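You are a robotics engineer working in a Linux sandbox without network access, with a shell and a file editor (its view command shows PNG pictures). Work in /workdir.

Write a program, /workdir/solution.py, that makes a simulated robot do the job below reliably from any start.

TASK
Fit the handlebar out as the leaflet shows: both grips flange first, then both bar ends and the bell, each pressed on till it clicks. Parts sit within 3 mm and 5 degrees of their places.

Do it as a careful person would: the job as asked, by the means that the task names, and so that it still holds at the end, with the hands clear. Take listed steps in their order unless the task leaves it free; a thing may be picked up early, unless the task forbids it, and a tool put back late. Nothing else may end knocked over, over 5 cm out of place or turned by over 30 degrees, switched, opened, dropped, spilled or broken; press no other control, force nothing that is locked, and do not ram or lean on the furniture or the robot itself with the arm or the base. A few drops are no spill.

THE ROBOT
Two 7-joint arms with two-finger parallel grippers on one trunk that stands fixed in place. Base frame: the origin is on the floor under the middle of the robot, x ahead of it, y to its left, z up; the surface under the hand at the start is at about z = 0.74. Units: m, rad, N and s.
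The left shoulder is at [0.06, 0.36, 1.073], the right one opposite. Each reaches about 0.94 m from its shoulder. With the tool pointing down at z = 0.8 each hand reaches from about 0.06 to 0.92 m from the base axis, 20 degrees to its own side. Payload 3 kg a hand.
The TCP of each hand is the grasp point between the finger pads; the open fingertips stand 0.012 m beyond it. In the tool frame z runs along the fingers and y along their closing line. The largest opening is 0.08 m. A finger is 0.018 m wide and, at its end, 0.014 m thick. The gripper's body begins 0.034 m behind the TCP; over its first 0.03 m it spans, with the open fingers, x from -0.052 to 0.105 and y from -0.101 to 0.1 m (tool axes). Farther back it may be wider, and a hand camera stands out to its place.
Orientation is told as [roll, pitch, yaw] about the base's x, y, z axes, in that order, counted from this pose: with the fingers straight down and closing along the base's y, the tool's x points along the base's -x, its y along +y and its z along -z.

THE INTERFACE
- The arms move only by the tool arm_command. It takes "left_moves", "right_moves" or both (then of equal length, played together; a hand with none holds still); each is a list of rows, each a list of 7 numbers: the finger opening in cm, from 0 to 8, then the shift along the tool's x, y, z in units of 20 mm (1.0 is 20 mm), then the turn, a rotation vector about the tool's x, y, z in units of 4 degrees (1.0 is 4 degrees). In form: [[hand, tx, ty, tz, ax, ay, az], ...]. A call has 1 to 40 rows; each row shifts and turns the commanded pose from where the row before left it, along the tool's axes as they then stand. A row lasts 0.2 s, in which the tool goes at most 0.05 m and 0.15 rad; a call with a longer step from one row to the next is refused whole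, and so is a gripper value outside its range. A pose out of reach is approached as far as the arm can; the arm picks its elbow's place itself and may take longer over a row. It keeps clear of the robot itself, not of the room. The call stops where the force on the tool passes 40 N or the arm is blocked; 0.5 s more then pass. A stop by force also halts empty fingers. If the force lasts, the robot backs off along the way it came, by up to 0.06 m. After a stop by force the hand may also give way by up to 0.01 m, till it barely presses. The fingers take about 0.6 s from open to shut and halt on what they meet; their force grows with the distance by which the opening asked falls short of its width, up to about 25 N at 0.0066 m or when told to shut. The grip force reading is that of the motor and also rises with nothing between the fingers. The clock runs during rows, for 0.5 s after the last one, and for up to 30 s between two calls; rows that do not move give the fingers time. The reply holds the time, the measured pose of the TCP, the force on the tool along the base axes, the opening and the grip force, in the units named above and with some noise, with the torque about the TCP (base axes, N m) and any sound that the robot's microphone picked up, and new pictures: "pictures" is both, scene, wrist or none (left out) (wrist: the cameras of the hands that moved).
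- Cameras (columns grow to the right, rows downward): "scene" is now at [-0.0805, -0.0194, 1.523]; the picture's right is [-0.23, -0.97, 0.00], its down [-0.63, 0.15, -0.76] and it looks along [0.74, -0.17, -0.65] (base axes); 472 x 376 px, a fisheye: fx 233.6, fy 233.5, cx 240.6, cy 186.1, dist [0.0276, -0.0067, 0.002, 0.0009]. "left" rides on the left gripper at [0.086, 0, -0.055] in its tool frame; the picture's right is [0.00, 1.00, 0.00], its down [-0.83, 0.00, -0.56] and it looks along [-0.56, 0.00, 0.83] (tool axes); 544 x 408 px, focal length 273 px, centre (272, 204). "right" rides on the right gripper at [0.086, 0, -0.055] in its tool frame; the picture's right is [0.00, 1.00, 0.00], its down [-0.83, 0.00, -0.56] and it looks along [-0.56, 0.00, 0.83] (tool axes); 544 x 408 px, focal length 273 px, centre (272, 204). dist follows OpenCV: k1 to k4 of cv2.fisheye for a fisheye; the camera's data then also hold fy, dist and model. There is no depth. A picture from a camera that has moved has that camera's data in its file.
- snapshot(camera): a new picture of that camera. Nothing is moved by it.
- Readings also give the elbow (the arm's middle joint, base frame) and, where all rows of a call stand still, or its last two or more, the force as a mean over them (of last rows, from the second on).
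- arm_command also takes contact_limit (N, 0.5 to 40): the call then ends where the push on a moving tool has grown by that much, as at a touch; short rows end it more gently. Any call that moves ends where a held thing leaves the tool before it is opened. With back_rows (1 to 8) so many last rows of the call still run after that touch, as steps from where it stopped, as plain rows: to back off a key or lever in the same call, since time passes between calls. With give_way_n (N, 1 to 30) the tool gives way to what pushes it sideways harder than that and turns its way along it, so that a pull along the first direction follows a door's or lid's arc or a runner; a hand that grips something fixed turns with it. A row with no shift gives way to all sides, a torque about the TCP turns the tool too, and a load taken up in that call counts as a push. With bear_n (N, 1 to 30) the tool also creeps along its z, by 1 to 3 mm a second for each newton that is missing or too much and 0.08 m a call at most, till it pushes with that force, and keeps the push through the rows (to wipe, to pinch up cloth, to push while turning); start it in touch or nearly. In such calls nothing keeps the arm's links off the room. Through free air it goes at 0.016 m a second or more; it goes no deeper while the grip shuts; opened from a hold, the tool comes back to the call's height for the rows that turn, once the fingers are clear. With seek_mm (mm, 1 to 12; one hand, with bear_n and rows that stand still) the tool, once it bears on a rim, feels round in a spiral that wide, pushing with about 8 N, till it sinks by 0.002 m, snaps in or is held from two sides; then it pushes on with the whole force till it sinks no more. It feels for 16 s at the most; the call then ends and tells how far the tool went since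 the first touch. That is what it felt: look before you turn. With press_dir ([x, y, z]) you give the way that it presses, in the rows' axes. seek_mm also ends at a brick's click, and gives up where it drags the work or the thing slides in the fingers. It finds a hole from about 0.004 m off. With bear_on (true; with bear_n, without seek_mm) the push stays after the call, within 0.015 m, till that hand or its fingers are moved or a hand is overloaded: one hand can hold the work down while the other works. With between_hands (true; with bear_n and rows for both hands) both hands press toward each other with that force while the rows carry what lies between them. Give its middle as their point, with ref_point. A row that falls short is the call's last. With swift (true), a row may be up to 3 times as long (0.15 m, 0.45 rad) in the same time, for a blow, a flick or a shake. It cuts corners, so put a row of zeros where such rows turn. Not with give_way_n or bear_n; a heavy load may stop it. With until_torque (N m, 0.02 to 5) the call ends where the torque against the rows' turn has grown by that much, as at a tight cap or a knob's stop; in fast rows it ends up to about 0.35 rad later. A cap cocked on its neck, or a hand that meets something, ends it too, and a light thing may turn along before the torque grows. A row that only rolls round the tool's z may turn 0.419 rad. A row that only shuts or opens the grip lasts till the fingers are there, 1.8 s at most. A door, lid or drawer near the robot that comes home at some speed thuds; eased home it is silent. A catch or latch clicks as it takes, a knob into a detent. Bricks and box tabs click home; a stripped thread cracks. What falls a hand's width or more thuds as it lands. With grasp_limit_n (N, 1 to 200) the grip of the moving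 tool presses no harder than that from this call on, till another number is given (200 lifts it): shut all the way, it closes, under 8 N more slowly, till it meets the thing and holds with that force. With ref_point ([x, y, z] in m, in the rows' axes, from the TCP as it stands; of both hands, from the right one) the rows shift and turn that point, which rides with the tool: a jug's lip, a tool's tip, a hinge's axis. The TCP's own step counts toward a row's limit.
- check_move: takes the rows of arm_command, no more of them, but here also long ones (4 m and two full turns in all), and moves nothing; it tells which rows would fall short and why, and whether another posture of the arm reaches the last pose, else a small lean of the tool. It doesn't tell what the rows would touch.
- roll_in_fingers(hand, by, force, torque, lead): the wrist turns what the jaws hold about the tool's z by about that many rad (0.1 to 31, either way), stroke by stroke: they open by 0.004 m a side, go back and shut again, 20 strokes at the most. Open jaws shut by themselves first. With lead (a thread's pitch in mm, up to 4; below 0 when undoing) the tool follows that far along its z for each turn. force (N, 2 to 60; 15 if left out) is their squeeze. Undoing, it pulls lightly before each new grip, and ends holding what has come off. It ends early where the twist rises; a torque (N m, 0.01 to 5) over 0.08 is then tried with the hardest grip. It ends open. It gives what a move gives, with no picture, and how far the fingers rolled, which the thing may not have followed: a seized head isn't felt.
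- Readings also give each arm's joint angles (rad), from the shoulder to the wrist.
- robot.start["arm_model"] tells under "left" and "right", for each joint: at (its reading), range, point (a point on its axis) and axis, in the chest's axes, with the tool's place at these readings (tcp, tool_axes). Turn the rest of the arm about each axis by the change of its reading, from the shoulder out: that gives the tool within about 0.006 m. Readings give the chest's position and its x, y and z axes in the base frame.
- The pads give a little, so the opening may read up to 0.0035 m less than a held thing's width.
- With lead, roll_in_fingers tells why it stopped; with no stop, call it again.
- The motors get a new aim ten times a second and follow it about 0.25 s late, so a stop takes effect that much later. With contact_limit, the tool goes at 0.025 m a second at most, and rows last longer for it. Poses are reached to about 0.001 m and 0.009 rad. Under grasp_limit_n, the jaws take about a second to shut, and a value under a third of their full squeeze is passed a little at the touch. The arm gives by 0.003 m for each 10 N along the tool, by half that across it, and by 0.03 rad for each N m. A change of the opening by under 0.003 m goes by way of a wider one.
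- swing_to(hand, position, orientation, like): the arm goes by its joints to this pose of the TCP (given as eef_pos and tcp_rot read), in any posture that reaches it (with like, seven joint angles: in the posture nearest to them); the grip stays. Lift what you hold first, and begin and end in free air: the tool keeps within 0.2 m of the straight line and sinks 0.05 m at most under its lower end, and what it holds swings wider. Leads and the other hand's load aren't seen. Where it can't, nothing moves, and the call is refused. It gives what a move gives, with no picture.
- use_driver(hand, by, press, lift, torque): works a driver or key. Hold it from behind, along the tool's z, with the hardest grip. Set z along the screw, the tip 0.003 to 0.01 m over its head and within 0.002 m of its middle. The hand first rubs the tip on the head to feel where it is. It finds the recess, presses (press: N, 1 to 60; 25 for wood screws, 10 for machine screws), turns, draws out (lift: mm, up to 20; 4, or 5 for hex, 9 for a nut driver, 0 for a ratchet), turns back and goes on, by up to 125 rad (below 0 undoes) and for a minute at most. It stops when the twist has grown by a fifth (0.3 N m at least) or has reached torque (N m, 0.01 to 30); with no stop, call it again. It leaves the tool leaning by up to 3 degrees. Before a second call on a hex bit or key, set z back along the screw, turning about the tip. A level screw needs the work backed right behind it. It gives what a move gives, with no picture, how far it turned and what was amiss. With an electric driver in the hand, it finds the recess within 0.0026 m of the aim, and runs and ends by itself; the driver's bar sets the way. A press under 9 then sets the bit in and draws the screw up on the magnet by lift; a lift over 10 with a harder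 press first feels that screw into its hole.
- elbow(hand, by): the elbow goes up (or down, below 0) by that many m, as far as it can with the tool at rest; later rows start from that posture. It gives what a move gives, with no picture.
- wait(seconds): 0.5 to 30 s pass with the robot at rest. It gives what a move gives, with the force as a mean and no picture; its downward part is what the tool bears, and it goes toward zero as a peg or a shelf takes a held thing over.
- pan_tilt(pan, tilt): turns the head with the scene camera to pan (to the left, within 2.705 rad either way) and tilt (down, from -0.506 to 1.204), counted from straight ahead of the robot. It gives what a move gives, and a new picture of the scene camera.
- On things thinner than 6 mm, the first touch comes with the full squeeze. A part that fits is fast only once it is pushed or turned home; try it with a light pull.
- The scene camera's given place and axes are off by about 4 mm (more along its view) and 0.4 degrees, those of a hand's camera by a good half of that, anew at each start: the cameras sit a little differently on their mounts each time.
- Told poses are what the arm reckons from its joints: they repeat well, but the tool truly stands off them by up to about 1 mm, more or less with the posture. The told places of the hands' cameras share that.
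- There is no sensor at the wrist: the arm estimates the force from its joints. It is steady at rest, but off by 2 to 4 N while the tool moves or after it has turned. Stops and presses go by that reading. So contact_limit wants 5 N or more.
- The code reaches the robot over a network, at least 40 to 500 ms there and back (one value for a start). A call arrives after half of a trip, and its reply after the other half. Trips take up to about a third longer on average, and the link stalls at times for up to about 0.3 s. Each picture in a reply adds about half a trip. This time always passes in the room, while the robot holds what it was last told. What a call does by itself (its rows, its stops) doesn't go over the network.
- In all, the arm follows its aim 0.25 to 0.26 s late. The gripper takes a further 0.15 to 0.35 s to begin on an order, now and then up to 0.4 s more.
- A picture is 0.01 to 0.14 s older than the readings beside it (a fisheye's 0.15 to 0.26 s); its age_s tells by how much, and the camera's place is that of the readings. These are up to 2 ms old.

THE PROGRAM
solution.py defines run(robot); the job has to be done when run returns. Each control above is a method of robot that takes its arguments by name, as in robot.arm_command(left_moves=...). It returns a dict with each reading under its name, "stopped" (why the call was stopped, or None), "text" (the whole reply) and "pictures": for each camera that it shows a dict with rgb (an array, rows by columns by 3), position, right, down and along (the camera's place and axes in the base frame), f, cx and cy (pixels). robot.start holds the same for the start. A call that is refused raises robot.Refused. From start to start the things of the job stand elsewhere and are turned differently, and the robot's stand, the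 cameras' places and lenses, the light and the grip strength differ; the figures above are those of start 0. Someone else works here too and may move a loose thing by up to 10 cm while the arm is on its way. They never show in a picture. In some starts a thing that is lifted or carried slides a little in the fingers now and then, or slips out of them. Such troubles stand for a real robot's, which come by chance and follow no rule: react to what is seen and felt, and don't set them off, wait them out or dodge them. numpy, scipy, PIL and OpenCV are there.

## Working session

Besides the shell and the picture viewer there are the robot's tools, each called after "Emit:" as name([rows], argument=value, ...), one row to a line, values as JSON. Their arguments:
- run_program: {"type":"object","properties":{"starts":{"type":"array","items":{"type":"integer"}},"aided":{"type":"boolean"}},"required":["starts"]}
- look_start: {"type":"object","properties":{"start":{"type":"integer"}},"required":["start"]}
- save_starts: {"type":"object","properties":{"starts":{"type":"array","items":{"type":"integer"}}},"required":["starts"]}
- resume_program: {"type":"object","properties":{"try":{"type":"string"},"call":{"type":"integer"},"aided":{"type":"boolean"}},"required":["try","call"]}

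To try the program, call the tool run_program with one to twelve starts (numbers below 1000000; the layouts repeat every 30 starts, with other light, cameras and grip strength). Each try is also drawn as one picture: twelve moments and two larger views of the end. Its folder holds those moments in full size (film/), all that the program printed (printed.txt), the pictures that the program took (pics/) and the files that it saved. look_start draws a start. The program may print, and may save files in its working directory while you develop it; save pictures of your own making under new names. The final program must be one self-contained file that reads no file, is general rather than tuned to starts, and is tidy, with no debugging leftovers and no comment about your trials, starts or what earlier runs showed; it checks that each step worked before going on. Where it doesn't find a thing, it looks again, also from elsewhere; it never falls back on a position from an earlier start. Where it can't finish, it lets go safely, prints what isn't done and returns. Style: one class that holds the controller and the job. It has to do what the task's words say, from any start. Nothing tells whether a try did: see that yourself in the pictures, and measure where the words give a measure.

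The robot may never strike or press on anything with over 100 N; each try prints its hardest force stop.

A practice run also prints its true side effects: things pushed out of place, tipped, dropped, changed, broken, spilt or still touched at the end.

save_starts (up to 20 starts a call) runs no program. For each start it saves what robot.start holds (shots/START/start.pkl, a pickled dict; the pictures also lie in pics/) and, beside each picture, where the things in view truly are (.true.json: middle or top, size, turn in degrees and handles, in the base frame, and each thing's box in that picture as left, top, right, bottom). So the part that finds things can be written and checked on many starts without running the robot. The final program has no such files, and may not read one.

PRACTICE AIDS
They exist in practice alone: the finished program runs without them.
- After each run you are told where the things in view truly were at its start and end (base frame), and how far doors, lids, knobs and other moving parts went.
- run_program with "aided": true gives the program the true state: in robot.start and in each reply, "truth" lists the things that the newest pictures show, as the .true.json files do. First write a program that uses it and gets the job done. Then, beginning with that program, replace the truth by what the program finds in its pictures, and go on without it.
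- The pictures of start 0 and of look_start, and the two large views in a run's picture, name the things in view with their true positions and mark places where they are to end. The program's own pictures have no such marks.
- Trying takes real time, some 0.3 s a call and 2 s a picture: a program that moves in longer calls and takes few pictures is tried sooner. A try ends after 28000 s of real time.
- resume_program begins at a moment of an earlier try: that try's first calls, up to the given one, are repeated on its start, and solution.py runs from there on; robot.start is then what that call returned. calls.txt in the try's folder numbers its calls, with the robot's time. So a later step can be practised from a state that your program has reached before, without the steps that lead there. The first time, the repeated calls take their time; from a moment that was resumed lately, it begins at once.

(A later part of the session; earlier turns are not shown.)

```bash
cd /workdir; cat src/job.py
```

```text
# The hand and the arm

PAD = 3 * MM  # from the TCP to the middle of the pads
CAMERA = np.array([86, 0, -55]) * MM  # in the tool frame
SWINGS, PITCHES = (turn(np.outer(np.arange(0, 360, 10) * DEGREE, axis)) for axis in (Z, Y))


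def hand_boxes(opening):
    """The hand as columns that reach up from a least height over the TCP: x range, y range, height (mm)."""
    y = opening / 2 / MM
    fingers = [(-10, 10, y, y + 14, -11), (-11, 11, y, y + 20, 10), (-11, 11, y, y + 28, 22)]
    mirrored = [(x0, x1, -y1, -y0, h) for x0, x1, y0, y1, h in fingers]
    body = [(-24, 24, -104, 104, 34), (-53, -24, -25, 25, 44), (24, 112, -20, 20, 48), (-46, 46, -46, 92, 100),
            (-55, 55, -55, 55, 140)]
    return np.array(fingers + mirrored + body) * MM


def lowest(tool, opening):
    """The height of the hand's lowest corner."""
    boxes = hand_boxes(opening)
    return tool.p[2] + min((boxes[:, [i, j, 4]] * [1, 1, -1] @ tool.R[2]).min() for i in (0, 1) for j in (2, 3))


def clearance(tool, opening, obstacles, floor):
    """The least distance from the hand, or its way in along the fingers, to the obstacle points and the floor."""
    boxes = hand_boxes(opening)
    x, y, z = ((obstacles - tool.p) @ tool.R).T[:, :, None]
    apart = np.array([np.maximum(boxes[:, 0] - x, x - boxes[:, 1]), np.maximum(boxes[:, 2] - y, y - boxes[:, 3]),
                      z + boxes[:, 4]])
    distance = np.linalg.norm(np.maximum(apart, 0), axis=0) + np.minimum(apart.max(0), 0)
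    return min(distance.min(), 3 * (lowest(tool, opening) - floor - 2 * MM))


def crowding(room):
    """A cost for the room that is left round the hand."""
    return np.inf if room < -2 * MM else (max(10 * MM - room, 0) / (4 * MM)) ** 2


def surface(model, at):
    """Points spread over the surface of a model."""
    points = []
    for row in cones(model, at):
        axes, (length, r0, r1) = frame(row[3:6]), row[6:]
        t, around = (grid.reshape(-1, 1) for grid in np.meshgrid(
            np.linspace(0, 1, 2 + int(length / (8 * MM))), np.arange(12) * np.pi / 6))
        out = np.cos(around) * X + np.sin(around) * Y
        points.append(row[:3] + ((r0 + t * (r1 - r0)) * out + t * length * Z) @ axes.T)
    return np.vstack(points)


def underside(part, axis):
    """How far a part with its z along that axis reaches below its origin."""
    return (part.model[0].profile @ [-axis[2], np.hypot(*axis[:2])]).max()


def block(x, y, *size):
    """Points spread through a box that stands on the plane z = 0."""
    xs, ys, zs = (np.linspace(-0.5, 0.5, 2 + side // 8) * side for side in size)
    return np.array(list(product(x + xs, y + ys, zs - zs[0]))) * MM


def border(x, y, *size):
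    """Points along the edge of a rectangle in the plane z = 0."""
    points = np.unique(block(x, y, *size, 0), axis=0)
    return points[((points == points.min(0)) | (points == points.max(0)))[:, :2].any(1)]


def shoulder(side):
    return np.array([0.06, 0.36 * side, 1.073])


def stretch(side, tool):
    """The distance from the shoulder to the wrist."""
    arm = tool.p - 0.207 * tool.R[:, 2] - shoulder(side)
    return np.linalg.norm(arm - 0.088 * unit(arm - tool.R[:, 2] * (arm @ tool.R[:, 2])))


def within_reach(side, tool, limit, lean=0):
    """The tool leant by up to so many degrees, then drawn toward the shoulder, till the stretch is within limit."""
    inward = unit((shoulder(side) - tool.p) * [1, 1, 0])
    while stretch(side, tool) > limit:
        lean -= 2
        tool = (pose(tool.p, turn(2 * DEGREE * np.cross(Z, inward)) @ tool.R) if lean >= 0
                else shifted(tool, 5 * MM * inward))
    return tool


def heading(side, tool):
    """The tool's yaw, counted the way round that the last joint allows, and how far it is off mid-range."""
    R, arm = tool.R @ DOWN, tool.p - shoulder(side)
    middle = np.arctan2(arm[1], arm[0]) - side * 42 * DEGREE
    off = (np.arctan2(R[1, 0] - R[0, 1], R[0, 0] + R[1, 1]) - middle + np.pi) % (2 * np.pi) - np.pi
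    return middle + off, off


def awkwardness(side, tool):
    """A cost for a tool pose: little for an upright hand in easy reach, infinite for one that can't be had."""
    lean, reach, twist = angle(tool.R[:, 2], -Z), stretch(side, tool), abs(heading(side, tool)[1])
    if lean > 72 * DEGREE or not 0.25 < reach < 0.708 or twist > 168 * DEGREE:
        return np.inf
    return (lean / (20 * DEGREE)) ** 2 + (twist / (130 * DEGREE)) ** 4 + (max(reach - 0.67, 0) / 0.025) ** 2


def route(side, start, goal, stride):
    """The poses of even steps from start to goal."""
    yaws = [heading(side, at)[0] for at in (start, goal)]
    leans = [turn(-yaw * Z) @ at.R for yaw, at in zip(yaws, (start, goal))]
    change = Rotation.from_matrix(leans[1] @ leans[0].T).as_rotvec()
    count = 1 + int(max(np.linalg.norm(goal.p - start.p) / stride - 0.01,
                        (abs(yaws[1] - yaws[0]) + np.linalg.norm(change)) / 0.13))
    return [pose(start.p + t * (goal.p - start.p),
                 turn((yaws[0] + t * (yaws[1] - yaws[0])) * Z) @ turn(t * change) @ leans[0])
            for t in np.arange(1, count + 1) / count]


def backed(tool, distance):
    return shifted(tool, -distance * tool.R[:, 2])


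def tool_for(target, held, near):
    """The tool pose, turned as little as can be from near, that brings a held part onto the target."""
    axis = near.R @ held.R[:, 2]
    R = turn(unit(np.cross(axis, target.R[:, 2])) * angle(axis, target.R[:, 2])) @ near.R
    return pose(target.p - R @ held.p, R)


def tools_round(target, held):
    """The tool poses all round the target's axis that bring a held part onto it from above."""
    turns = frame(target.R[:, 2]) @ SWINGS @ frame(held.R[:, 2], -Z).T
    return [pose(target.p - R @ held.p, R) for R in turns[turns[:, 2, 2] < -0.6]]


def firm_holds(part):
    """The poses, each with a cost, that a part may have in the fingers to be pressed on."""
    for hold, pitch in product(part.holds, PITCHES):
        held = pose(PAD * Z - hold * MM * pitch[:, 2], pitch)
        end_on = angle(held.p + part.middle * pitch[:, 2] - CAMERA, pitch[:, 2]) / DEGREE
        yield held, abs(hold - part.holds[0]) / 20 + (max(abs(end_on - 90) - 62, 0) / 4) ** 2


def loose_holds(part):
    """The poses, each with a cost, that a part may have in the fingers to be laid down elsewhere."""
    for hold, pitch, aside in product(part.holds + part.spare_holds, PITCHES, (0, -4.5, 4.5, -12, 12)):
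        touch = PAD * Z + aside * MM * pitch[:, 0]
        if -2 * MM < touch[2] < 8 * MM:
            yield pose(touch - hold * MM * pitch[:, 2], pitch), abs(hold - part.holds[0]) / 20 + (aside / 4) ** 2
    ends = part.model[0].profile[[0, -1], 0]
    for axis in (Y, -Y) if ends[1] - ends[0] < part.width else ():
        yield pose(PAD * Z - ends.mean() * axis, frame(axis)), 2


def laying(part, held):
    """A cost and a tool pose that set a held part down at the origin, tilted as near as can be to how it goes on."""
    options = []
    for lean in np.arange(-70, 71, 2.5) * DEGREE:
        R = DOWN @ turn(lean * Y)
        axis = R @ held.R[:, 2]
        tool = pose(underside(part, axis) * Z - part.middle * axis * [1, 1, 0] - R @ held.p, R)
        fall = max(4 * MM - lowest(tool, 0.08), 0)
        cost = abs(angle(axis, Z) / DEGREE - part.tilt) + (lean / (20 * DEGREE)) ** 2 + (fall / (6 * MM)) ** 2
        options.append((cost, shifted(tool, fall * Z)))
    return min(options, key=lambda option: option[0])


def site(name, part, place, axis):
    """A place on the bar, and how the work there stands. It is fast once its part has been heard to click."""
    return Record(name=name, part=part, seat=pose(np.array(place) * MM, frame(axis)), layings=0, misses=0,
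                  tried=False, fast=False, done=False)


class Fitter:
    """Controls both arms and does the job."""

    def __init__(self, robot):
        self.robot, self.reading = robot, robot.start
        self.hands = [Record(name=name, side=side, opening=0.08, mount=None, part=None, held=None, docked=False,
                             stuck=False) for name, side in (('left', 1), ('right', -1))]
        for hand in self.hands:
            hand.aim = self.tool(hand)
        self.sites = [site('left grip', GRIP, (0, 151.6, 0), -Y), site('right grip', GRIP, (0, -151.6, 0), Y),
                      site('left bar end', BAR_END, (0, 213.2, 0), -Y),
                      site('right bar end', BAR_END, (0, -213.2, 0), Y), site('bell', BELL, (0, 56.1, 17.9), -Z)]
        self.bar, self.bar_lost = None, False
        self.floor = TABLE_HEIGHT + BOARD[4] * MM
        self.loose, self.missed, self.bumps = [], [], []
        self.clicked = False

    # Moving

    def tool(self, hand):
        R = Rotation.from_euler('xyz', self.reading[hand.name + '_tcp_rot']).as_matrix()
        return pose(self.reading[hand.name + '_eef_pos'], R @ DOWN)

    def gap(self, hand):
        return self.reading[hand.name + '_finger_gap']

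    def resistance(self, hand, direction):
        return -np.array(self.reading[hand.name + '_wrist_force']) @ direction

    @staticmethod
    def rows(hand, path):
        """The argument of arm_command that takes a hand from its present aim along the path."""
        steps = [chain(inverse(a), b) for a, b in zip([hand.aim] + path, path)]
        return {hand.name + '_moves': [
            [100 * hand.opening, *(step.p / 0.02).tolist(),
             *(Rotation.from_matrix(step.R).as_rotvec() / (4 * DEGREE)).tolist()] for step in steps]}

    def move(self, hand, *goals, stride=0.03, rest=0, pictures='none', **limit):
        """Moves through the goals and tells whether it got there. A blocked arm or a lost part is a setback."""
        path = [step for a, b in zip((hand.aim,) + goals, goals) for step in route(hand.side, a, b, stride)]
        path += [path[-1] if path else hand.aim] * rest
        while path:
            leg, path = path[:40], path[40:]
            self.reading = self.robot.arm_command(**self.rows(hand, leg), **limit,
                                                  pictures='none' if path else pictures)
            self.clicked |= bool(re.search(r'heard:.*(snap|click)', self.reading['text']))
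            stopped, tool = self.reading['stopped'] or '', self.tool(hand)
            touched, slipped = "row's line" in stopped, 'left the tool' in stopped
            short = 'out of reach' in self.reading['text'] or np.linalg.norm(tool.p - leg[-1].p) > 25 * MM
            if touched:
                way = unit(leg[-1].p - hand.aim.p)
                hand.aim = pose(hand.aim.p + (tool.p - hand.aim.p) @ way * way, leg[-1].R)
            else:
                hand.aim = tool if stopped or short else leg[-1]
            if hand.part and (slipped or self.gap(hand) < 5 * MM):
                raise Setback(f'the {hand.part.name} has slipped out of the fingers')
            if touched or slipped:
                return False
            if stopped or short and not self.reading.get('pictures'):
                hand.stuck = True
                raise Setback(f"the {hand.name} arm {stopped or 'fell short'}")
        return True

    def feel(self, hand, goal, stride=4 * MM, limit=8):
        """Goes straight to the goal unless it is stopped twice at the same place; tells whether it got there."""
        stop = None
        while not self.move(hand, goal, stride=stride, contact_limit=limit):
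            if stop and np.linalg.norm(hand.aim.p - stop.p) < 3 * MM:
                return False
            stop = hand.aim
        return True

    def settle(self, hand, goal):
        """Moves to a pose in free air and takes out what the arm still misses it by."""
        self.move(hand, goal, stride=0.015)
        for _ in range(3):
            miss = goal.p - self.tool(hand).p
            if np.linalg.norm(miss) < 1.1 * MM:
                break
            self.move(hand, shifted(hand.aim, 0.7 * miss))

    def set_fingers(self, hand, opening):
        hand.opening = opening
        self.move(hand, rest=4)

    def over_bar(self, hand, tool, margin):
        """The tool pose, raised if need be till the hand and what it holds are that far above the bar's axis."""
        bottom = lowest(tool, 0.08)
        if hand.part:
            at = chain(tool, hand.held)
            bottom = min(bottom, at.p[2] - underside(hand.part, at.R[:, 2]) + 10 * MM)
        return shifted(tool, max(self.floor + BAR_HEIGHT + margin - bottom, 0) * Z)

    def way_out(self, hand, tool):
        """The poses by which a hand is drawn back along its fingers and then up, till it can pass over the bar."""
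        rise = self.over_bar(hand, tool, 64 * MM).p[2] - tool.p[2]
        back = backed(tool, min(rise, 0.1))
        return [back, self.over_bar(hand, back, 64 * MM)] if rise else []

    def way(self, hand, start, goal):
        """The poses by which a hand goes up, across and down to the goal."""
        return self.way_out(hand, start) + self.way_out(hand, goal)[::-1] + [goal]

    def travel(self, hand, goal, **options):
        self.make_way(hand)
        self.move(hand, *self.way(hand, hand.aim, goal), **options)

    def make_way(self, hand):
        self.park(self.hands[hand is self.hands[0]])

    def rest_pose(self, hand):
        return pose([0.4, 0.4 * hand.side, self.floor + 0.3], DOWN)

    def parked(self, hand):
        return np.linalg.norm(hand.aim.p - self.rest_pose(hand).p) < 0.02

    def park(self, hand):
        if not self.parked(hand):
            self.move(hand, *self.way(hand, hand.aim, self.rest_pose(hand)))

    def untangle(self, hand):
        """Lifts a hand clear and swings it to its rest, with the arm in the posture that it began in."""
        with suppress(Setback):
            self.move(hand, *self.way_out(hand, hand.aim))
            self.move(hand, shifted(hand.aim, 60 * MM * Z))
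        hand.stuck = False
        if self.over_bar(hand, hand.aim, 55 * MM).p[2] == hand.aim.p[2]:
            self.reading = self.robot.swing_to(
                hand=hand.name, position=self.rest_pose(hand).p.tolist(), orientation=[0, 0, 0],
                like=self.robot.start[hand.name + '_joint angles'])
            hand.aim = self.tool(hand)

    def reaches(self, hand, *goals):
        """Whether the arm could travel to the goals one after the other."""
        self.make_way(hand)
        corners = [at for start, goal in zip((hand.aim,) + goals, goals) for at in self.way(hand, start, goal)]
        path = [step for a, b in zip([hand.aim] + corners, corners) for step in route(hand.side, a, b, 0.3)[::-6][::-1]]
        return 'short' not in self.robot.check_move(**self.rows(hand, path))['text']

    # Seeing

    def view(self, hand):
        """The hand camera's picture in the last reading."""
        shot, tool = self.reading['pictures'][hand.name], self.tool(hand)
        told = pose(shot['position'], np.column_stack([shot['right'], shot['down'], shot['along']]))
        return Record(image=np.float32(shot['rgb']), camera=chain(tool, hand.mount) if hand.mount else told,
< truncated lines 319-499 >
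...oot, with its x away from the robot."""
        foot = self.bar.p - STEM * self.bar.R[:, 2]
        return pose([*foot[:2], self.floor], frame(Z, self.bar.R[:, 0]))

    def ground(self, point):
        """The height of the board under a point, or of the table beside it."""
        board, (middle, size) = self.board(), np.split(np.array(BOARD) * MM, [2])
        return self.floor - size[2] * (abs(((point - board.p) @ board.R)[:2] - middle) > size[:2] / 2 + 5 * MM).any()

    def above_ground(self, tool, opening):
        """The tool pose, raised if need be to keep the hand off the ground."""
        return shifted(tool, max(self.ground(tool.p) + 4 * MM - lowest(tool, opening), 0) * Z)

    def obstacles(self, without=None):
        """Points on all that a hand has to keep off."""
        board, fixed = self.board(), np.vstack([border(*BOARD[:4]), *(block(*item) for item in FIXTURES)])
        return np.vstack([surface(self.assembly(), self.bar), board.p + fixed @ board.R.T, *self.bumps,
                          *(surface(other.part.model, other) for other in self.loose if other is not without)])

    def best_tool(self, hand, target, held, opening, obstacles, floor, run_up=0.0):
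        """The easiest tool pose, and its cost, at which the part is on the target and the hand is clear."""
        best, least = None, np.inf
        options = [(max(awkwardness(hand.side, at) for at in (tool, shifted(tool, -run_up * target.R[:, 2]))), tool)
                   for tool in tools_round(target, held)]
        for cost, tool in sorted(options, key=lambda option: option[0]):
            if cost >= least:
                break
            cost += crowding(clearance(tool, opening, obstacles, floor))
            if cost < least:
                best, least = tool, cost
        return best, least

    def grasps(self, thing, holds):
        """The ways to take hold of a part where it lies, the easiest first."""
        part, around, found = thing.part, self.obstacles(thing), []
        floor = min(self.ground(thing.p), thing.p[2] - underside(part, thing.R[:, 2]))
        for hand, (held, cost) in product(self.hands, holds):
            grasp, more = self.best_tool(hand, thing, held, part.width + 12 * MM, around, floor)
            if grasp:
                found.append(Record(hand=hand, held=held, grasp=grasp, tool=None, cost=cost + more))
        return sorted(found, key=lambda plan: plan.cost)

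    def plan(self, thing, place, may_lay_down):
        """The grasp that best serves to press a part on, with the tool pose for that, or else to lay it down anew."""
        part, seat, around = place.part, chain(self.bar, place.seat), self.obstacles(thing)
        plans = self.grasps(thing, firm_holds(part))[:40]
        for plan in plans:
            plan.tool, more = self.best_tool(plan.hand, seat, plan.held, part.width + 12 * MM, around, self.floor,
                                             part.travel)
            plan.cost += more
        plans, detour = [plan for plan in plans if plan.tool], 7 + 5 * place.layings
        plan = self.first_in_reach([plan for plan in plans if plan.cost < detour])
        if not plan:
            others = self.grasps(thing, loose_holds(part)) if may_lay_down else []
            for other in others:
                other.cost += detour + laying(part, other.held)[0]
            plan = self.first_in_reach([plan for plan in plans if plan.cost >= detour] + others)
        if not plan:
            raise Setback(f'there is no way to take hold of the {part.name}')
        return plan

    def first_in_reach(self, plans):
        return next((plan for plan in sorted(plans, key=lambda plan: plan.cost)[:12]
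                     if self.reaches(plan.hand, plan.grasp, plan.tool or plan.grasp)), None)

    def is_clear(self, hand, corners):
        """Whether the hand and what it holds can go through these poses and keep off everything."""
        part, around = hand.part, self.obstacles()
        for tool in (step for a, b in zip(corners, corners[1:]) for step in route(hand.side, a, b, 0.015)):
            at = chain(tool, hand.held)
            core = at.p + (part.middle + np.linspace(-0.5, 0.5, 12)[:, None] * part.length) * at.R[:, 2]
            room = min(np.linalg.norm(core[:, None] - around, axis=2).min() - part.width / 2 - 4 * MM,
                       clearance(tool, part.width, around, self.floor))
            if room < 8 * MM or awkwardness(hand.side, tool) == np.inf:
                return False
        return True

    def lay_tool(self, hand):
        """The tool pose that lays the held part on a free spot, where it can only roll along the board."""
        board, around, options = self.board(), self.obstacles(), []
        level = laying(hand.part, hand.held)[1]
        for x, y, yaw in product((-0.14, -0.125), (0, -0.05, 0.05), np.arange(0, 360, 15) * DEGREE):
            spot = chain(board, pose([x, y, 0], turn(yaw * Z)))
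            tool = chain(spot, level)
            room = np.linalg.norm((around - spot.p)[:, :2], axis=1).min() - hand.part.length / 2
            options.append((awkwardness(hand.side, tool) + crowding(min(room / 3, clearance(tool, 0.06, around, 0)))
                            + 4 * abs(tool.R[0, 1]) + 4 * hand.side * tool.R[1, 2], tool))
        for cost, tool in sorted(options, key=lambda option: option[0])[:30]:
            if cost < np.inf and self.reaches(hand, tool):
                return tool
        raise Setback(f'there is no room to lay the {hand.part.name} down')

    # The steps of the job

    def note_bump(self, hand):
        """Counts the places just ahead of the fingertips as obstacles from now on."""
        tool = self.tool(hand)
        tips = np.outer((-1, 1), Y) * (self.gap(hand) / 2 + 7 * MM) + 13 * MM * Z
        self.bumps.append(tool.p + tips @ tool.R.T)

    def approach(self, thing, place, may_lay_down):
        """Sights the site, then brings a hand over the part till its pose is sure; gives the plan."""
        for _ in range(3):
            plan, axis = self.plan(thing, place, may_lay_down), thing.R[:, 2]
            plan.hand.opening = 0.08
            if plan.tool and may_lay_down:
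                self.see_bar(list(self.sight(plan.hand, place, plan.tool)))
            self.see_loose(thing, self.look_from(plan.hand, backed(plan.grasp, 45 * MM)))
            if angle(axis, thing.R[:, 2]) < 8 * DEGREE:
                return plan
        raise Setback(f'the {place.part.name} does not lie still')

    def take(self, thing, place, may_lay_down):
        """Shuts a hand on a part; gives the plan for it."""
        plan = self.approach(thing, place, may_lay_down)
        hand, part = plan.hand, place.part
        hand.opening = part.width + 12 * MM
        grasp = self.above_ground(tool_for(thing, plan.held, plan.grasp), hand.opening)
        self.move(hand, backed(grasp, 32 * MM), rest=2)
        if not self.feel(hand, grasp):
            self.note_bump(hand)
            raise Setback(f'the hand met something beside the {part.name}')
        close = self.past_bar(self.look(hand))
        fit = refine(part.model, thing, thing.views + [close], (0.005, 0.1))
        if refine(part.model, fit, [close], (0.002, 0.03), (3, 2, 1.5)).score < 0.45:
            raise Setback(f'the {part.name} is not between the fingers')
        self.settle(hand, self.above_ground(tool_for(fit, plan.held, grasp), hand.opening))
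        self.set_fingers(hand, 0.0)
        if not -9 * MM < self.gap(hand) - part.width < 3 * MM:
            raise Setback(f'the fingers did not shut on the {part.name}')
        hand.part, hand.held, hand.docked = part, chain(inverse(self.tool(hand)), fit), True
        self.loose = [other for other in self.loose if other is not thing]
        return plan

    def lift(self, hand):
        """Draws the gripped part off what it lies on."""
        if not self.feel(hand, backed(hand.aim, 20 * MM), limit=10):
            self.note_bump(hand)
            raise Setback(f'the {hand.part.name} does not come free')
        hand.docked = False

    def carry(self, hand, goal):
        """Takes the held part to the goal, no higher than need be; gives the view from there."""
        lifted = backed(hand.aim, 30 * MM)
        bends = [pose([lifted.p[0], y, goal.p[2]], goal.R) for y in ((lifted.p[1] + goal.p[1]) / 2, goal.p[1])]
        ways = [[lifted, goal]] + [[lifted, bend, goal] for bend in bends]
        corners = next((way for way in ways if self.is_clear(hand, way)), self.way(hand, hand.aim, goal))
        self.move(hand, *corners, stride=0.015, rest=1, pictures='wrist')
        return self.view(hand)

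    def line_up(self, hand, place, tool):
        """Brings the held part to just short of its site, and a little aside once it has missed twice."""
        part, seat = hand.part, chain(self.bar, place.seat)
        aside = turn(2.4 * place.misses * Z) @ X * 1.2 * MM * (place.misses > 1)
        far, near = (chain(seat, pose(aside - (part.travel + short * MM) * Z, np.eye(3))) for short in (40, 7))
        self.see_held(hand, self.carry(hand, tool_for(far, hand.held, tool)))
        for _ in range(4):
            home = tool_for(seat, hand.held, tool)
            if awkwardness(hand.side, home) + crowding(clearance(home, part.width, self.obstacles(), 0)) == np.inf:
                raise Setback(f'the {part.name} sits askew in the fingers')
            self.settle(hand, tool_for(near, hand.held, tool))
            if not self.has_slid(hand):
                return
        raise Setback(f'the {part.name} does not stay put in the fingers')

    def press(self, hand, place, may_stay):
        """Pushes the held part along its axis till it clicks, or else draws it off; tells whether it stays on.

        With may_stay, a part that is all but home stays on without a click, to be gripped afresh.
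        """
        part, seat = hand.part, chain(self.bar, place.seat)
        axis = seat.R[:, 2]

        def to_go():
            return (seat.p - chain(self.tool(hand), hand.held).p) @ axis

        home = shifted(hand.aim, to_go() * axis)
        place.tried, hand.docked, self.clicked = True, True, False
        if to_go() < part.travel or self.feel(hand, shifted(home, (5 * MM - part.travel) * axis), 1.5 * MM, 9):
            self.feel(hand, shifted(home, -3 * MM * axis), limit=10)
            for _ in range(100):
                most = part.force if to_go() < 9 * MM else 10
                if self.clicked or self.resistance(hand, axis) > most or to_go() < -12 * MM:
                    break
                self.move(hand, shifted(hand.aim, part.force / 10 * MM * axis), rest=2)
        hand.docked = (self.clicked or may_stay and to_go() < 3 * MM
                       or not self.feel(hand, shifted(home, -(part.travel + 7 * MM) * axis), limit=12))
        place.fast = self.clicked or place.fast and hand.docked
        place.misses += not hand.docked
        return hand.docked

    def lay_down(self, hand):
        """Lowers what the hand holds onto the board."""
        with suppress(Setback):
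            self.see_held(hand, self.look(hand, *self.way_out(hand, hand.aim)))
        tool = self.lay_tool(hand)
        self.travel(hand, shifted(tool, 30 * MM * Z))
        self.feel(hand, shifted(tool, -min(10 * MM, lowest(tool, 0.08) - self.floor - 3 * MM) * Z), 2 * MM, 6)

    def let_go(self, hand):
        """Opens the hand and draws it back; a part that is not on the bar is noted as lying below."""
        if hand.part and not hand.docked:
            below = pose([*hand.aim.p[:2], self.floor + hand.part.width / 2], hand.aim.R @ hand.held.R)
            self.loose.append(Record(p=below.p, R=below.R, part=hand.part, score=1.0))
        hand.part, hand.docked = None, False
        self.move(hand, self.tool(hand))
        self.set_fingers(hand, min(self.gap(hand) + 20 * MM, 0.08))
        self.move(hand, backed(hand.aim, 40 * MM), stride=0.01)

    def free_hands(self):
        """Safely lets go of whatever a hand still holds."""
        for hand in self.hands:
            if hand.stuck and not hand.docked:
                self.untangle(hand)
            if hand.part and not hand.docked and self.gap(hand) > 5 * MM:
                self.lay_down(hand)
            if hand.opening == 0:
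                self.let_go(hand)

    def attempt(self, place):
        """Takes the work at a site one stage further. The next attempt lets go and inspects the outcome."""
        self.free_hands()
        if self.bar_lost:
            self.bar_lost = not any(self.find_bar(self.look_about(sweep)) for sweep in range(3))
        on_site = self.inspect(place) if place.tried else None
        if place.done:
            return
        thing = on_site or self.find(place)
        self.missed.append(thing)
        plan = self.take(thing, place, may_lay_down=not on_site)
        self.missed.pop()
        hand = plan.hand
        if not on_site:
            self.lift(hand)
        if not plan.tool:
            place.layings += 1
            return
        for retry in range(3):
            if retry:
                self.see_bar([self.see_held(hand, view) for view in self.sight(hand, place, plan.tool)])
            if retry or not on_site:
                self.line_up(hand, place, plan.tool)
            if self.press(hand, place, may_stay=not (retry or on_site)):
                return
        raise Setback('it did not click')

    def persist(self, name, step, finished, tries):
        """Repeats a step till it is finished, in spite of setbacks; tells whether it is."""
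        for _ in range(tries):
            try:
                step()
            except (Setback, self.robot.Refused) as setback:
                print(f'{name}: {setback}')
            if finished():
                return True
        return False

    def get_bearings(self):
        """Calibrates the cameras and finds the bar and the parts."""
        for nearer in (0, 0.1, 0.2):
            views = [self.calibrate_camera(hand, nearer) for hand in self.hands]
            if all(hand.mount for hand in self.hands) and self.find_bar(views):
                self.survey(views)
                return
        raise Setback('the handlebar is not to be seen')

    def withdraw(self):
        self.free_hands()
        for hand in self.hands:
            self.park(hand)

    def run(self):
        """Does the sites in their order, going on only from one that is done."""
        if self.persist('start', self.get_bearings, lambda: self.bar, 2):
            for place in self.sites:
                if not self.persist(place.name, lambda: self.attempt(place), lambda: place.done, 14):
                    break
        self.persist('end', self.withdraw, lambda: all(self.parked(hand) for hand in self.hands), 3)
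        undone = [place.name for place in self.sites if not place.done]
        print('Not done: ' + ', '.join(undone) if undone else 'All five parts are on.')


def run(robot):
    Fitter(robot).run()
```

```bash
cd /workdir; sed -n 312,505p src/job.py
```

```text
    # Seeing

    def view(self, hand):
        """The hand camera's picture in the last reading."""
        shot, tool = self.reading['pictures'][hand.name], self.tool(hand)
        told = pose(shot['position'], np.column_stack([shot['right'], shot['down'], shot['along']]))
        return Record(image=np.float32(shot['rgb']), camera=chain(tool, hand.mount) if hand.mount else told,
                      f=shot['f'], centre=np.array([shot['cx'], shot['cy']]) - 0.5, tool=tool,
                      blocks=finger_cones(tool, self.gap(hand)))

    def look(self, hand, *goals):
        self.move(hand, *goals, rest=1, pictures='wrist')
        return self.view(hand)

    def look_from(self, hand, tool):
        self.travel(hand, tool, rest=1, pictures='wrist')
        return self.view(hand)

    def calibrate_camera(self, hand, nearer):
        """Learns how the camera sits on its mount from where it sees the open fingers; gives the view."""
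        view = self.look(hand, pose([0.6 - nearer, 0.2 * hand.side, self.floor + 0.36], turn(0.25 * Y) @ DOWN))
        if not hand.mount and calibrate(view, view.tool, self.gap(hand)) > 0.75:
            hand.mount = chain(inverse(view.tool), view.camera)
        return view

    def assembly(self):
        """The model of the bar with the parts that are on it."""
        return BAR + [Record(profile=piece.profile, rims=piece.rims, at=chain(place.seat, piece.at))
                      for place in self.sites if place.done for piece in place.part.model]

    def past_bar(self, view):
        return behind(view, self.assembly(), self.bar)

    def find_bar(self, views):
        """Looks for the bar over its white socket; tells whether it was found."""
        model = self.assembly()
        for view in views:
            for place in blobs(view, white, self.floor + SOCKET_HEIGHT, 55 * MM)[:3]:
                guesses = [pose(place + (BAR_HEIGHT - SOCKET_HEIGHT) * Z, turn(yaw * DEGREE * Z))
                           for yaw in range(-44, 45, 2)]
                found = locate(model, guesses, view, 36 * MM, 3 * MM, spread=(0.01, 0.05))
                if found.score > 0.6:
                    self.bar, self.floor = found, found.p[2] - BAR_HEIGHT
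                    return True
        return False

    def sightings(self, part, view):
        """The loose parts of this kind that a view shows; they are noted as well."""
        view = self.past_bar(view)
        places = blobs(view, part.colour, self.floor + 18 * MM, part.length)
        local = (places - self.bar.p) @ self.bar.R
        places = places[(places[:, 0] < self.bar.p[0] + 0.18) & (abs(local[:, :2]).max(1) > 35 * MM)]
        fits = [locate_lying(part, resting_poses(part, place, self.ground(place) + 2 * MM), view,
                             max(part.length / 3, part.width / 2), part.length / 30 + 0.5 * MM) for place in places[:3]]
        fits = sorted((fit for fit in fits if fit.score > 0.5), key=lambda fit: fit.score)
        for fit in fits:
            fit.part, fit.views = part, [view]
            self.loose = [other for other in self.loose if not overlap(other, fit)
                          or other.part is not part and other.score > fit.score] + [fit]
        return fits

    def survey(self, views):
        self.loose = []
        for part, view in product((GRIP, BELL, BAR_END), views):
            self.sightings(part, view)

    def overlook(self, hand, place, height, yaw=0.0):
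        """A tool pose in reach from which the camera looks down on a place."""
        return within_reach(hand.side, pose([*place[:2], self.floor + height], turn(yaw * Z) @ DOWN), 0.69)

    def look_about(self, sweep):
        """Views of the whole board, from other places in each sweep."""
        x, y, yaw = ((-0.15, 0.2, 0), (-0.28, 0.3, 0), (-0.05, 0.3, -90))[sweep]
        return [self.look_from(hand, self.overlook(hand, self.bar.p + [x, y * hand.side, 0], 0.33,
                                                   yaw * DEGREE * hand.side)) for hand in self.hands]

    def doubts(self, thing):
        """How often a hand has failed to get hold of this part at this place."""
        return sum(other.part is thing.part and overlap(other, thing) for other in self.missed)

    def find(self, place):
        """A close look at the loose part that is to go to a site. A doubtful one waits till more has been seen."""
        part, seat = place.part, chain(self.bar, place.seat)
        for sweep in range(4):
            if sweep:
                self.survey(self.look_about(sweep - 1))
            known = [other for other in self.loose if other.part is part and min(self.doubts(other), 3) <= sweep]
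            known.sort(key=lambda other: abs(other.p[1] - seat.p[1]) - other.score + self.doubts(other))
            for other in known:
                hand = self.hands[int(other.p[1] < min(self.bar.p[1], 0) - 0.03)]
                yaw = (0, 0, -50, -100)[sweep] * DEGREE * hand.side
                view = self.look_from(hand, self.overlook(hand, other.p, 0.205, yaw))
                self.loose = [thing for thing in self.loose if thing is not other]
                fits = [fit for fit in self.sightings(part, view) if min(self.doubts(fit), 3) <= sweep
                        and (fit.score > 0.58 or confirms(fit, other))]
                if fits:
                    return min(fits, key=lambda fit: np.linalg.norm(fit.p - other.p) - fit.score + self.doubts(fit))
        raise Setback(f'no {part.name} is to be seen')

    def see_loose(self, thing, view):
        """Updates the pose of a loose part from a new view, and from the earlier ones unless it has moved since."""
        part, view = thing.part, self.past_bar(view)
        others = resting_poses(part, thing.p + part.middle * thing.R[:, 2], self.ground(thing.p))
        fits = [locate_lying(part, guesses, view, 9 * MM, 1.5 * MM) for guesses in ([thing], others)]
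        alone = max(fits, key=lambda fit: fit.score - 0.05 * (angle(fit.R[:, 2], thing.R[:, 2]) > 8 * DEGREE))
        joint = max((refine(part.model, start, thing.views + [view], (0.01, 0.3)) for start in fits + [thing]),
                    key=lambda fit: fit.score * colour_match(part, fit, view))
        moved = joint.score * colour_match(part, joint, view) < alone.score - 0.12
        fit, views = (alone, [view]) if moved else (joint, thing.views + [view])
        if alone.score < 0.5:
            raise Setback(f'the {part.name} does not lie where it did')
        thing.p, thing.R, thing.views = fit.p, fit.R, views

    def see_held(self, hand, view):
        """Updates the pose of the part in the fingers; gives the view with that part in the way."""
        part, clear = hand.part, self.past_bar(view)
        fit = refine(part.model, chain(view.tool, hand.held), [clear], (0.005, 0.1))
        if fit.score < 0.6:
            guesses = [chain(view.tool, chain(pose([0, 0, 0], turn(pitch * DEGREE * Y)), hand.held))
                       for pitch in range(-40, 41, 4)]
            found = locate(part.model, guesses, clear, 15 * MM, 1.5 * MM, view.tool.R.T[[0, 2]], (0.005, 0.1))
            fit = max(fit, found, key=lambda fit: fit.score)
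        if fit.score < 0.5:
            raise Setback(f'the {part.name} is not seen clearly in the fingers')
        hand.held = chain(inverse(view.tool), fit)
        return behind(view, part.model, fit)

    def has_slid(self, hand):
        """Looks whether the part still sits in the fingers as it did, and learns its new pose if not."""
        view, before, model = self.look(hand), hand.held, hand.part.model
        self.see_held(hand, view)
        old, new = (refine(model, chain(view.tool, held), [self.past_bar(view)], FIXED, NARROW[-1:])
                    for held in (before, hand.held))
        if new.score < old.score + 0.12:
            hand.held = before
        return np.linalg.norm(hand.held.p - before.p + hand.part.tip * (hand.held.R - before.R)[:, 2]) > 0.7 * MM

    def see_bar(self, views):
        """Updates the pose of the bar, which has some play in its socket."""
        model, foot, upright = self.assembly(), self.bar.p - STEM * self.bar.R[:, 2], frame(Z, self.bar.R[:, 0])
        turns = [upright @ turn(np.array([tilt, 0, yaw]) * DEGREE)
                 for tilt, yaw in product(np.arange(-3, 3.1, 0.75), (-1.5, 0, 1.5))]
        guesses = [pose(foot + STEM * R[:, 2], R) for R in turns]
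        spread = (0.005, 0.03)
        fit = best_fit(model, [self.bar] + [locate(model, guesses, view, 9 * MM, 1.5 * MM, spread=spread)
                                            for view in views], views, spread)
        self.bar_lost = fit.score < 0.5 or abs(fit.p[2] - self.bar.p[2]) > 7 * MM
        if self.bar_lost:
            raise Setback('the handlebar is not seen clearly')
        self.bar, self.floor = fit, (self.floor + fit.p[2] - BAR_HEIGHT) / 2

    def sight(self, hand, place, tool):
        """Views of a site from both sides, with the hand over it and turned as the tool pose is."""
        part, seat = place.part, chain(self.bar, place.seat)
        focus = seat.p + (part.tip - part.travel + 35 * MM) * seat.R[:, 2]
        top = place.seat.p[2] + underside(part, -place.seat.R[:, 2])
        for side, look in ((-1, self.look_from), (1, self.look)):
            over = focus - frame(-Z, tool.R[:, 0]) @ [25 * MM, side * 55 * MM, 0]
            stand = within_reach(hand.side, pose([*over[:2], tool.p[2] + 48 * MM], tool.R), 0.7, 20)
            yield look(hand, self.over_bar(hand, stand, top + 18 * MM))

    def inspect(self, place):
        """Looks at a site and notes whether it is done; gives the pose of the part that is on it, if one is."""
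        part, seat, hand = place.part, chain(self.bar, place.seat), self.hands[int(place.seat.p[1] < 0)]
        facing_inward = pose(seat.p, turn(-90 * DEGREE * hand.side * Z) @ DOWN)
        views = list(self.sight(hand, place, facing_inward))
        clear = [self.past_bar(view) for view in views]
        guesses = [shifted(seat, -back * seat.R[:, 2]) for back in np.arange(0, part.travel, 6 * MM)]
        starts = [seat] + [locate(part.model, guesses, view, 9 * MM, 1.5 * MM) for view in clear]
        fit = best_fit(part.model, starts, clear, (0.005, 0.1))
        off = chain(inverse(seat), fit)
        if fit.score < 0.42 or np.linalg.norm(off.p[:2]) > 9 * MM or angle(off.R[:, 2], Z) > 10 * DEGREE:
            place.done = place.fast
            return None
        self.see_bar([behind(view, part.model, fit) for view in views])
        seat = chain(self.bar, place.seat)
        seated = refine(part.model, seat, clear, (MM, 0.02), NARROW)
        if place.fast and seated.score > fit.score - 0.1:
            fit = seated
        off = chain(inverse(seat), fit)
        place.done = place.fast and np.linalg.norm(off.p) < 3 * MM and angle(off.R[:, 2], Z) < 5 * DEGREE
        fit.part, fit.views = part, clear
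        return fit

    # Planning

    def board(self):
        """The frame on the board under the bar's foot, with its x away from the robot."""
        foot = self.bar.p - STEM * self.bar.R[:, 2]
        return pose([*foot[:2], self.floor], frame(Z, self.bar.R[:, 0]))

    def ground(self, point):
        """The height of the board under a point, or of the table beside it."""
        board, (middle, size) = self.board(), np.split(np.array(BOARD) * MM, [2])
```

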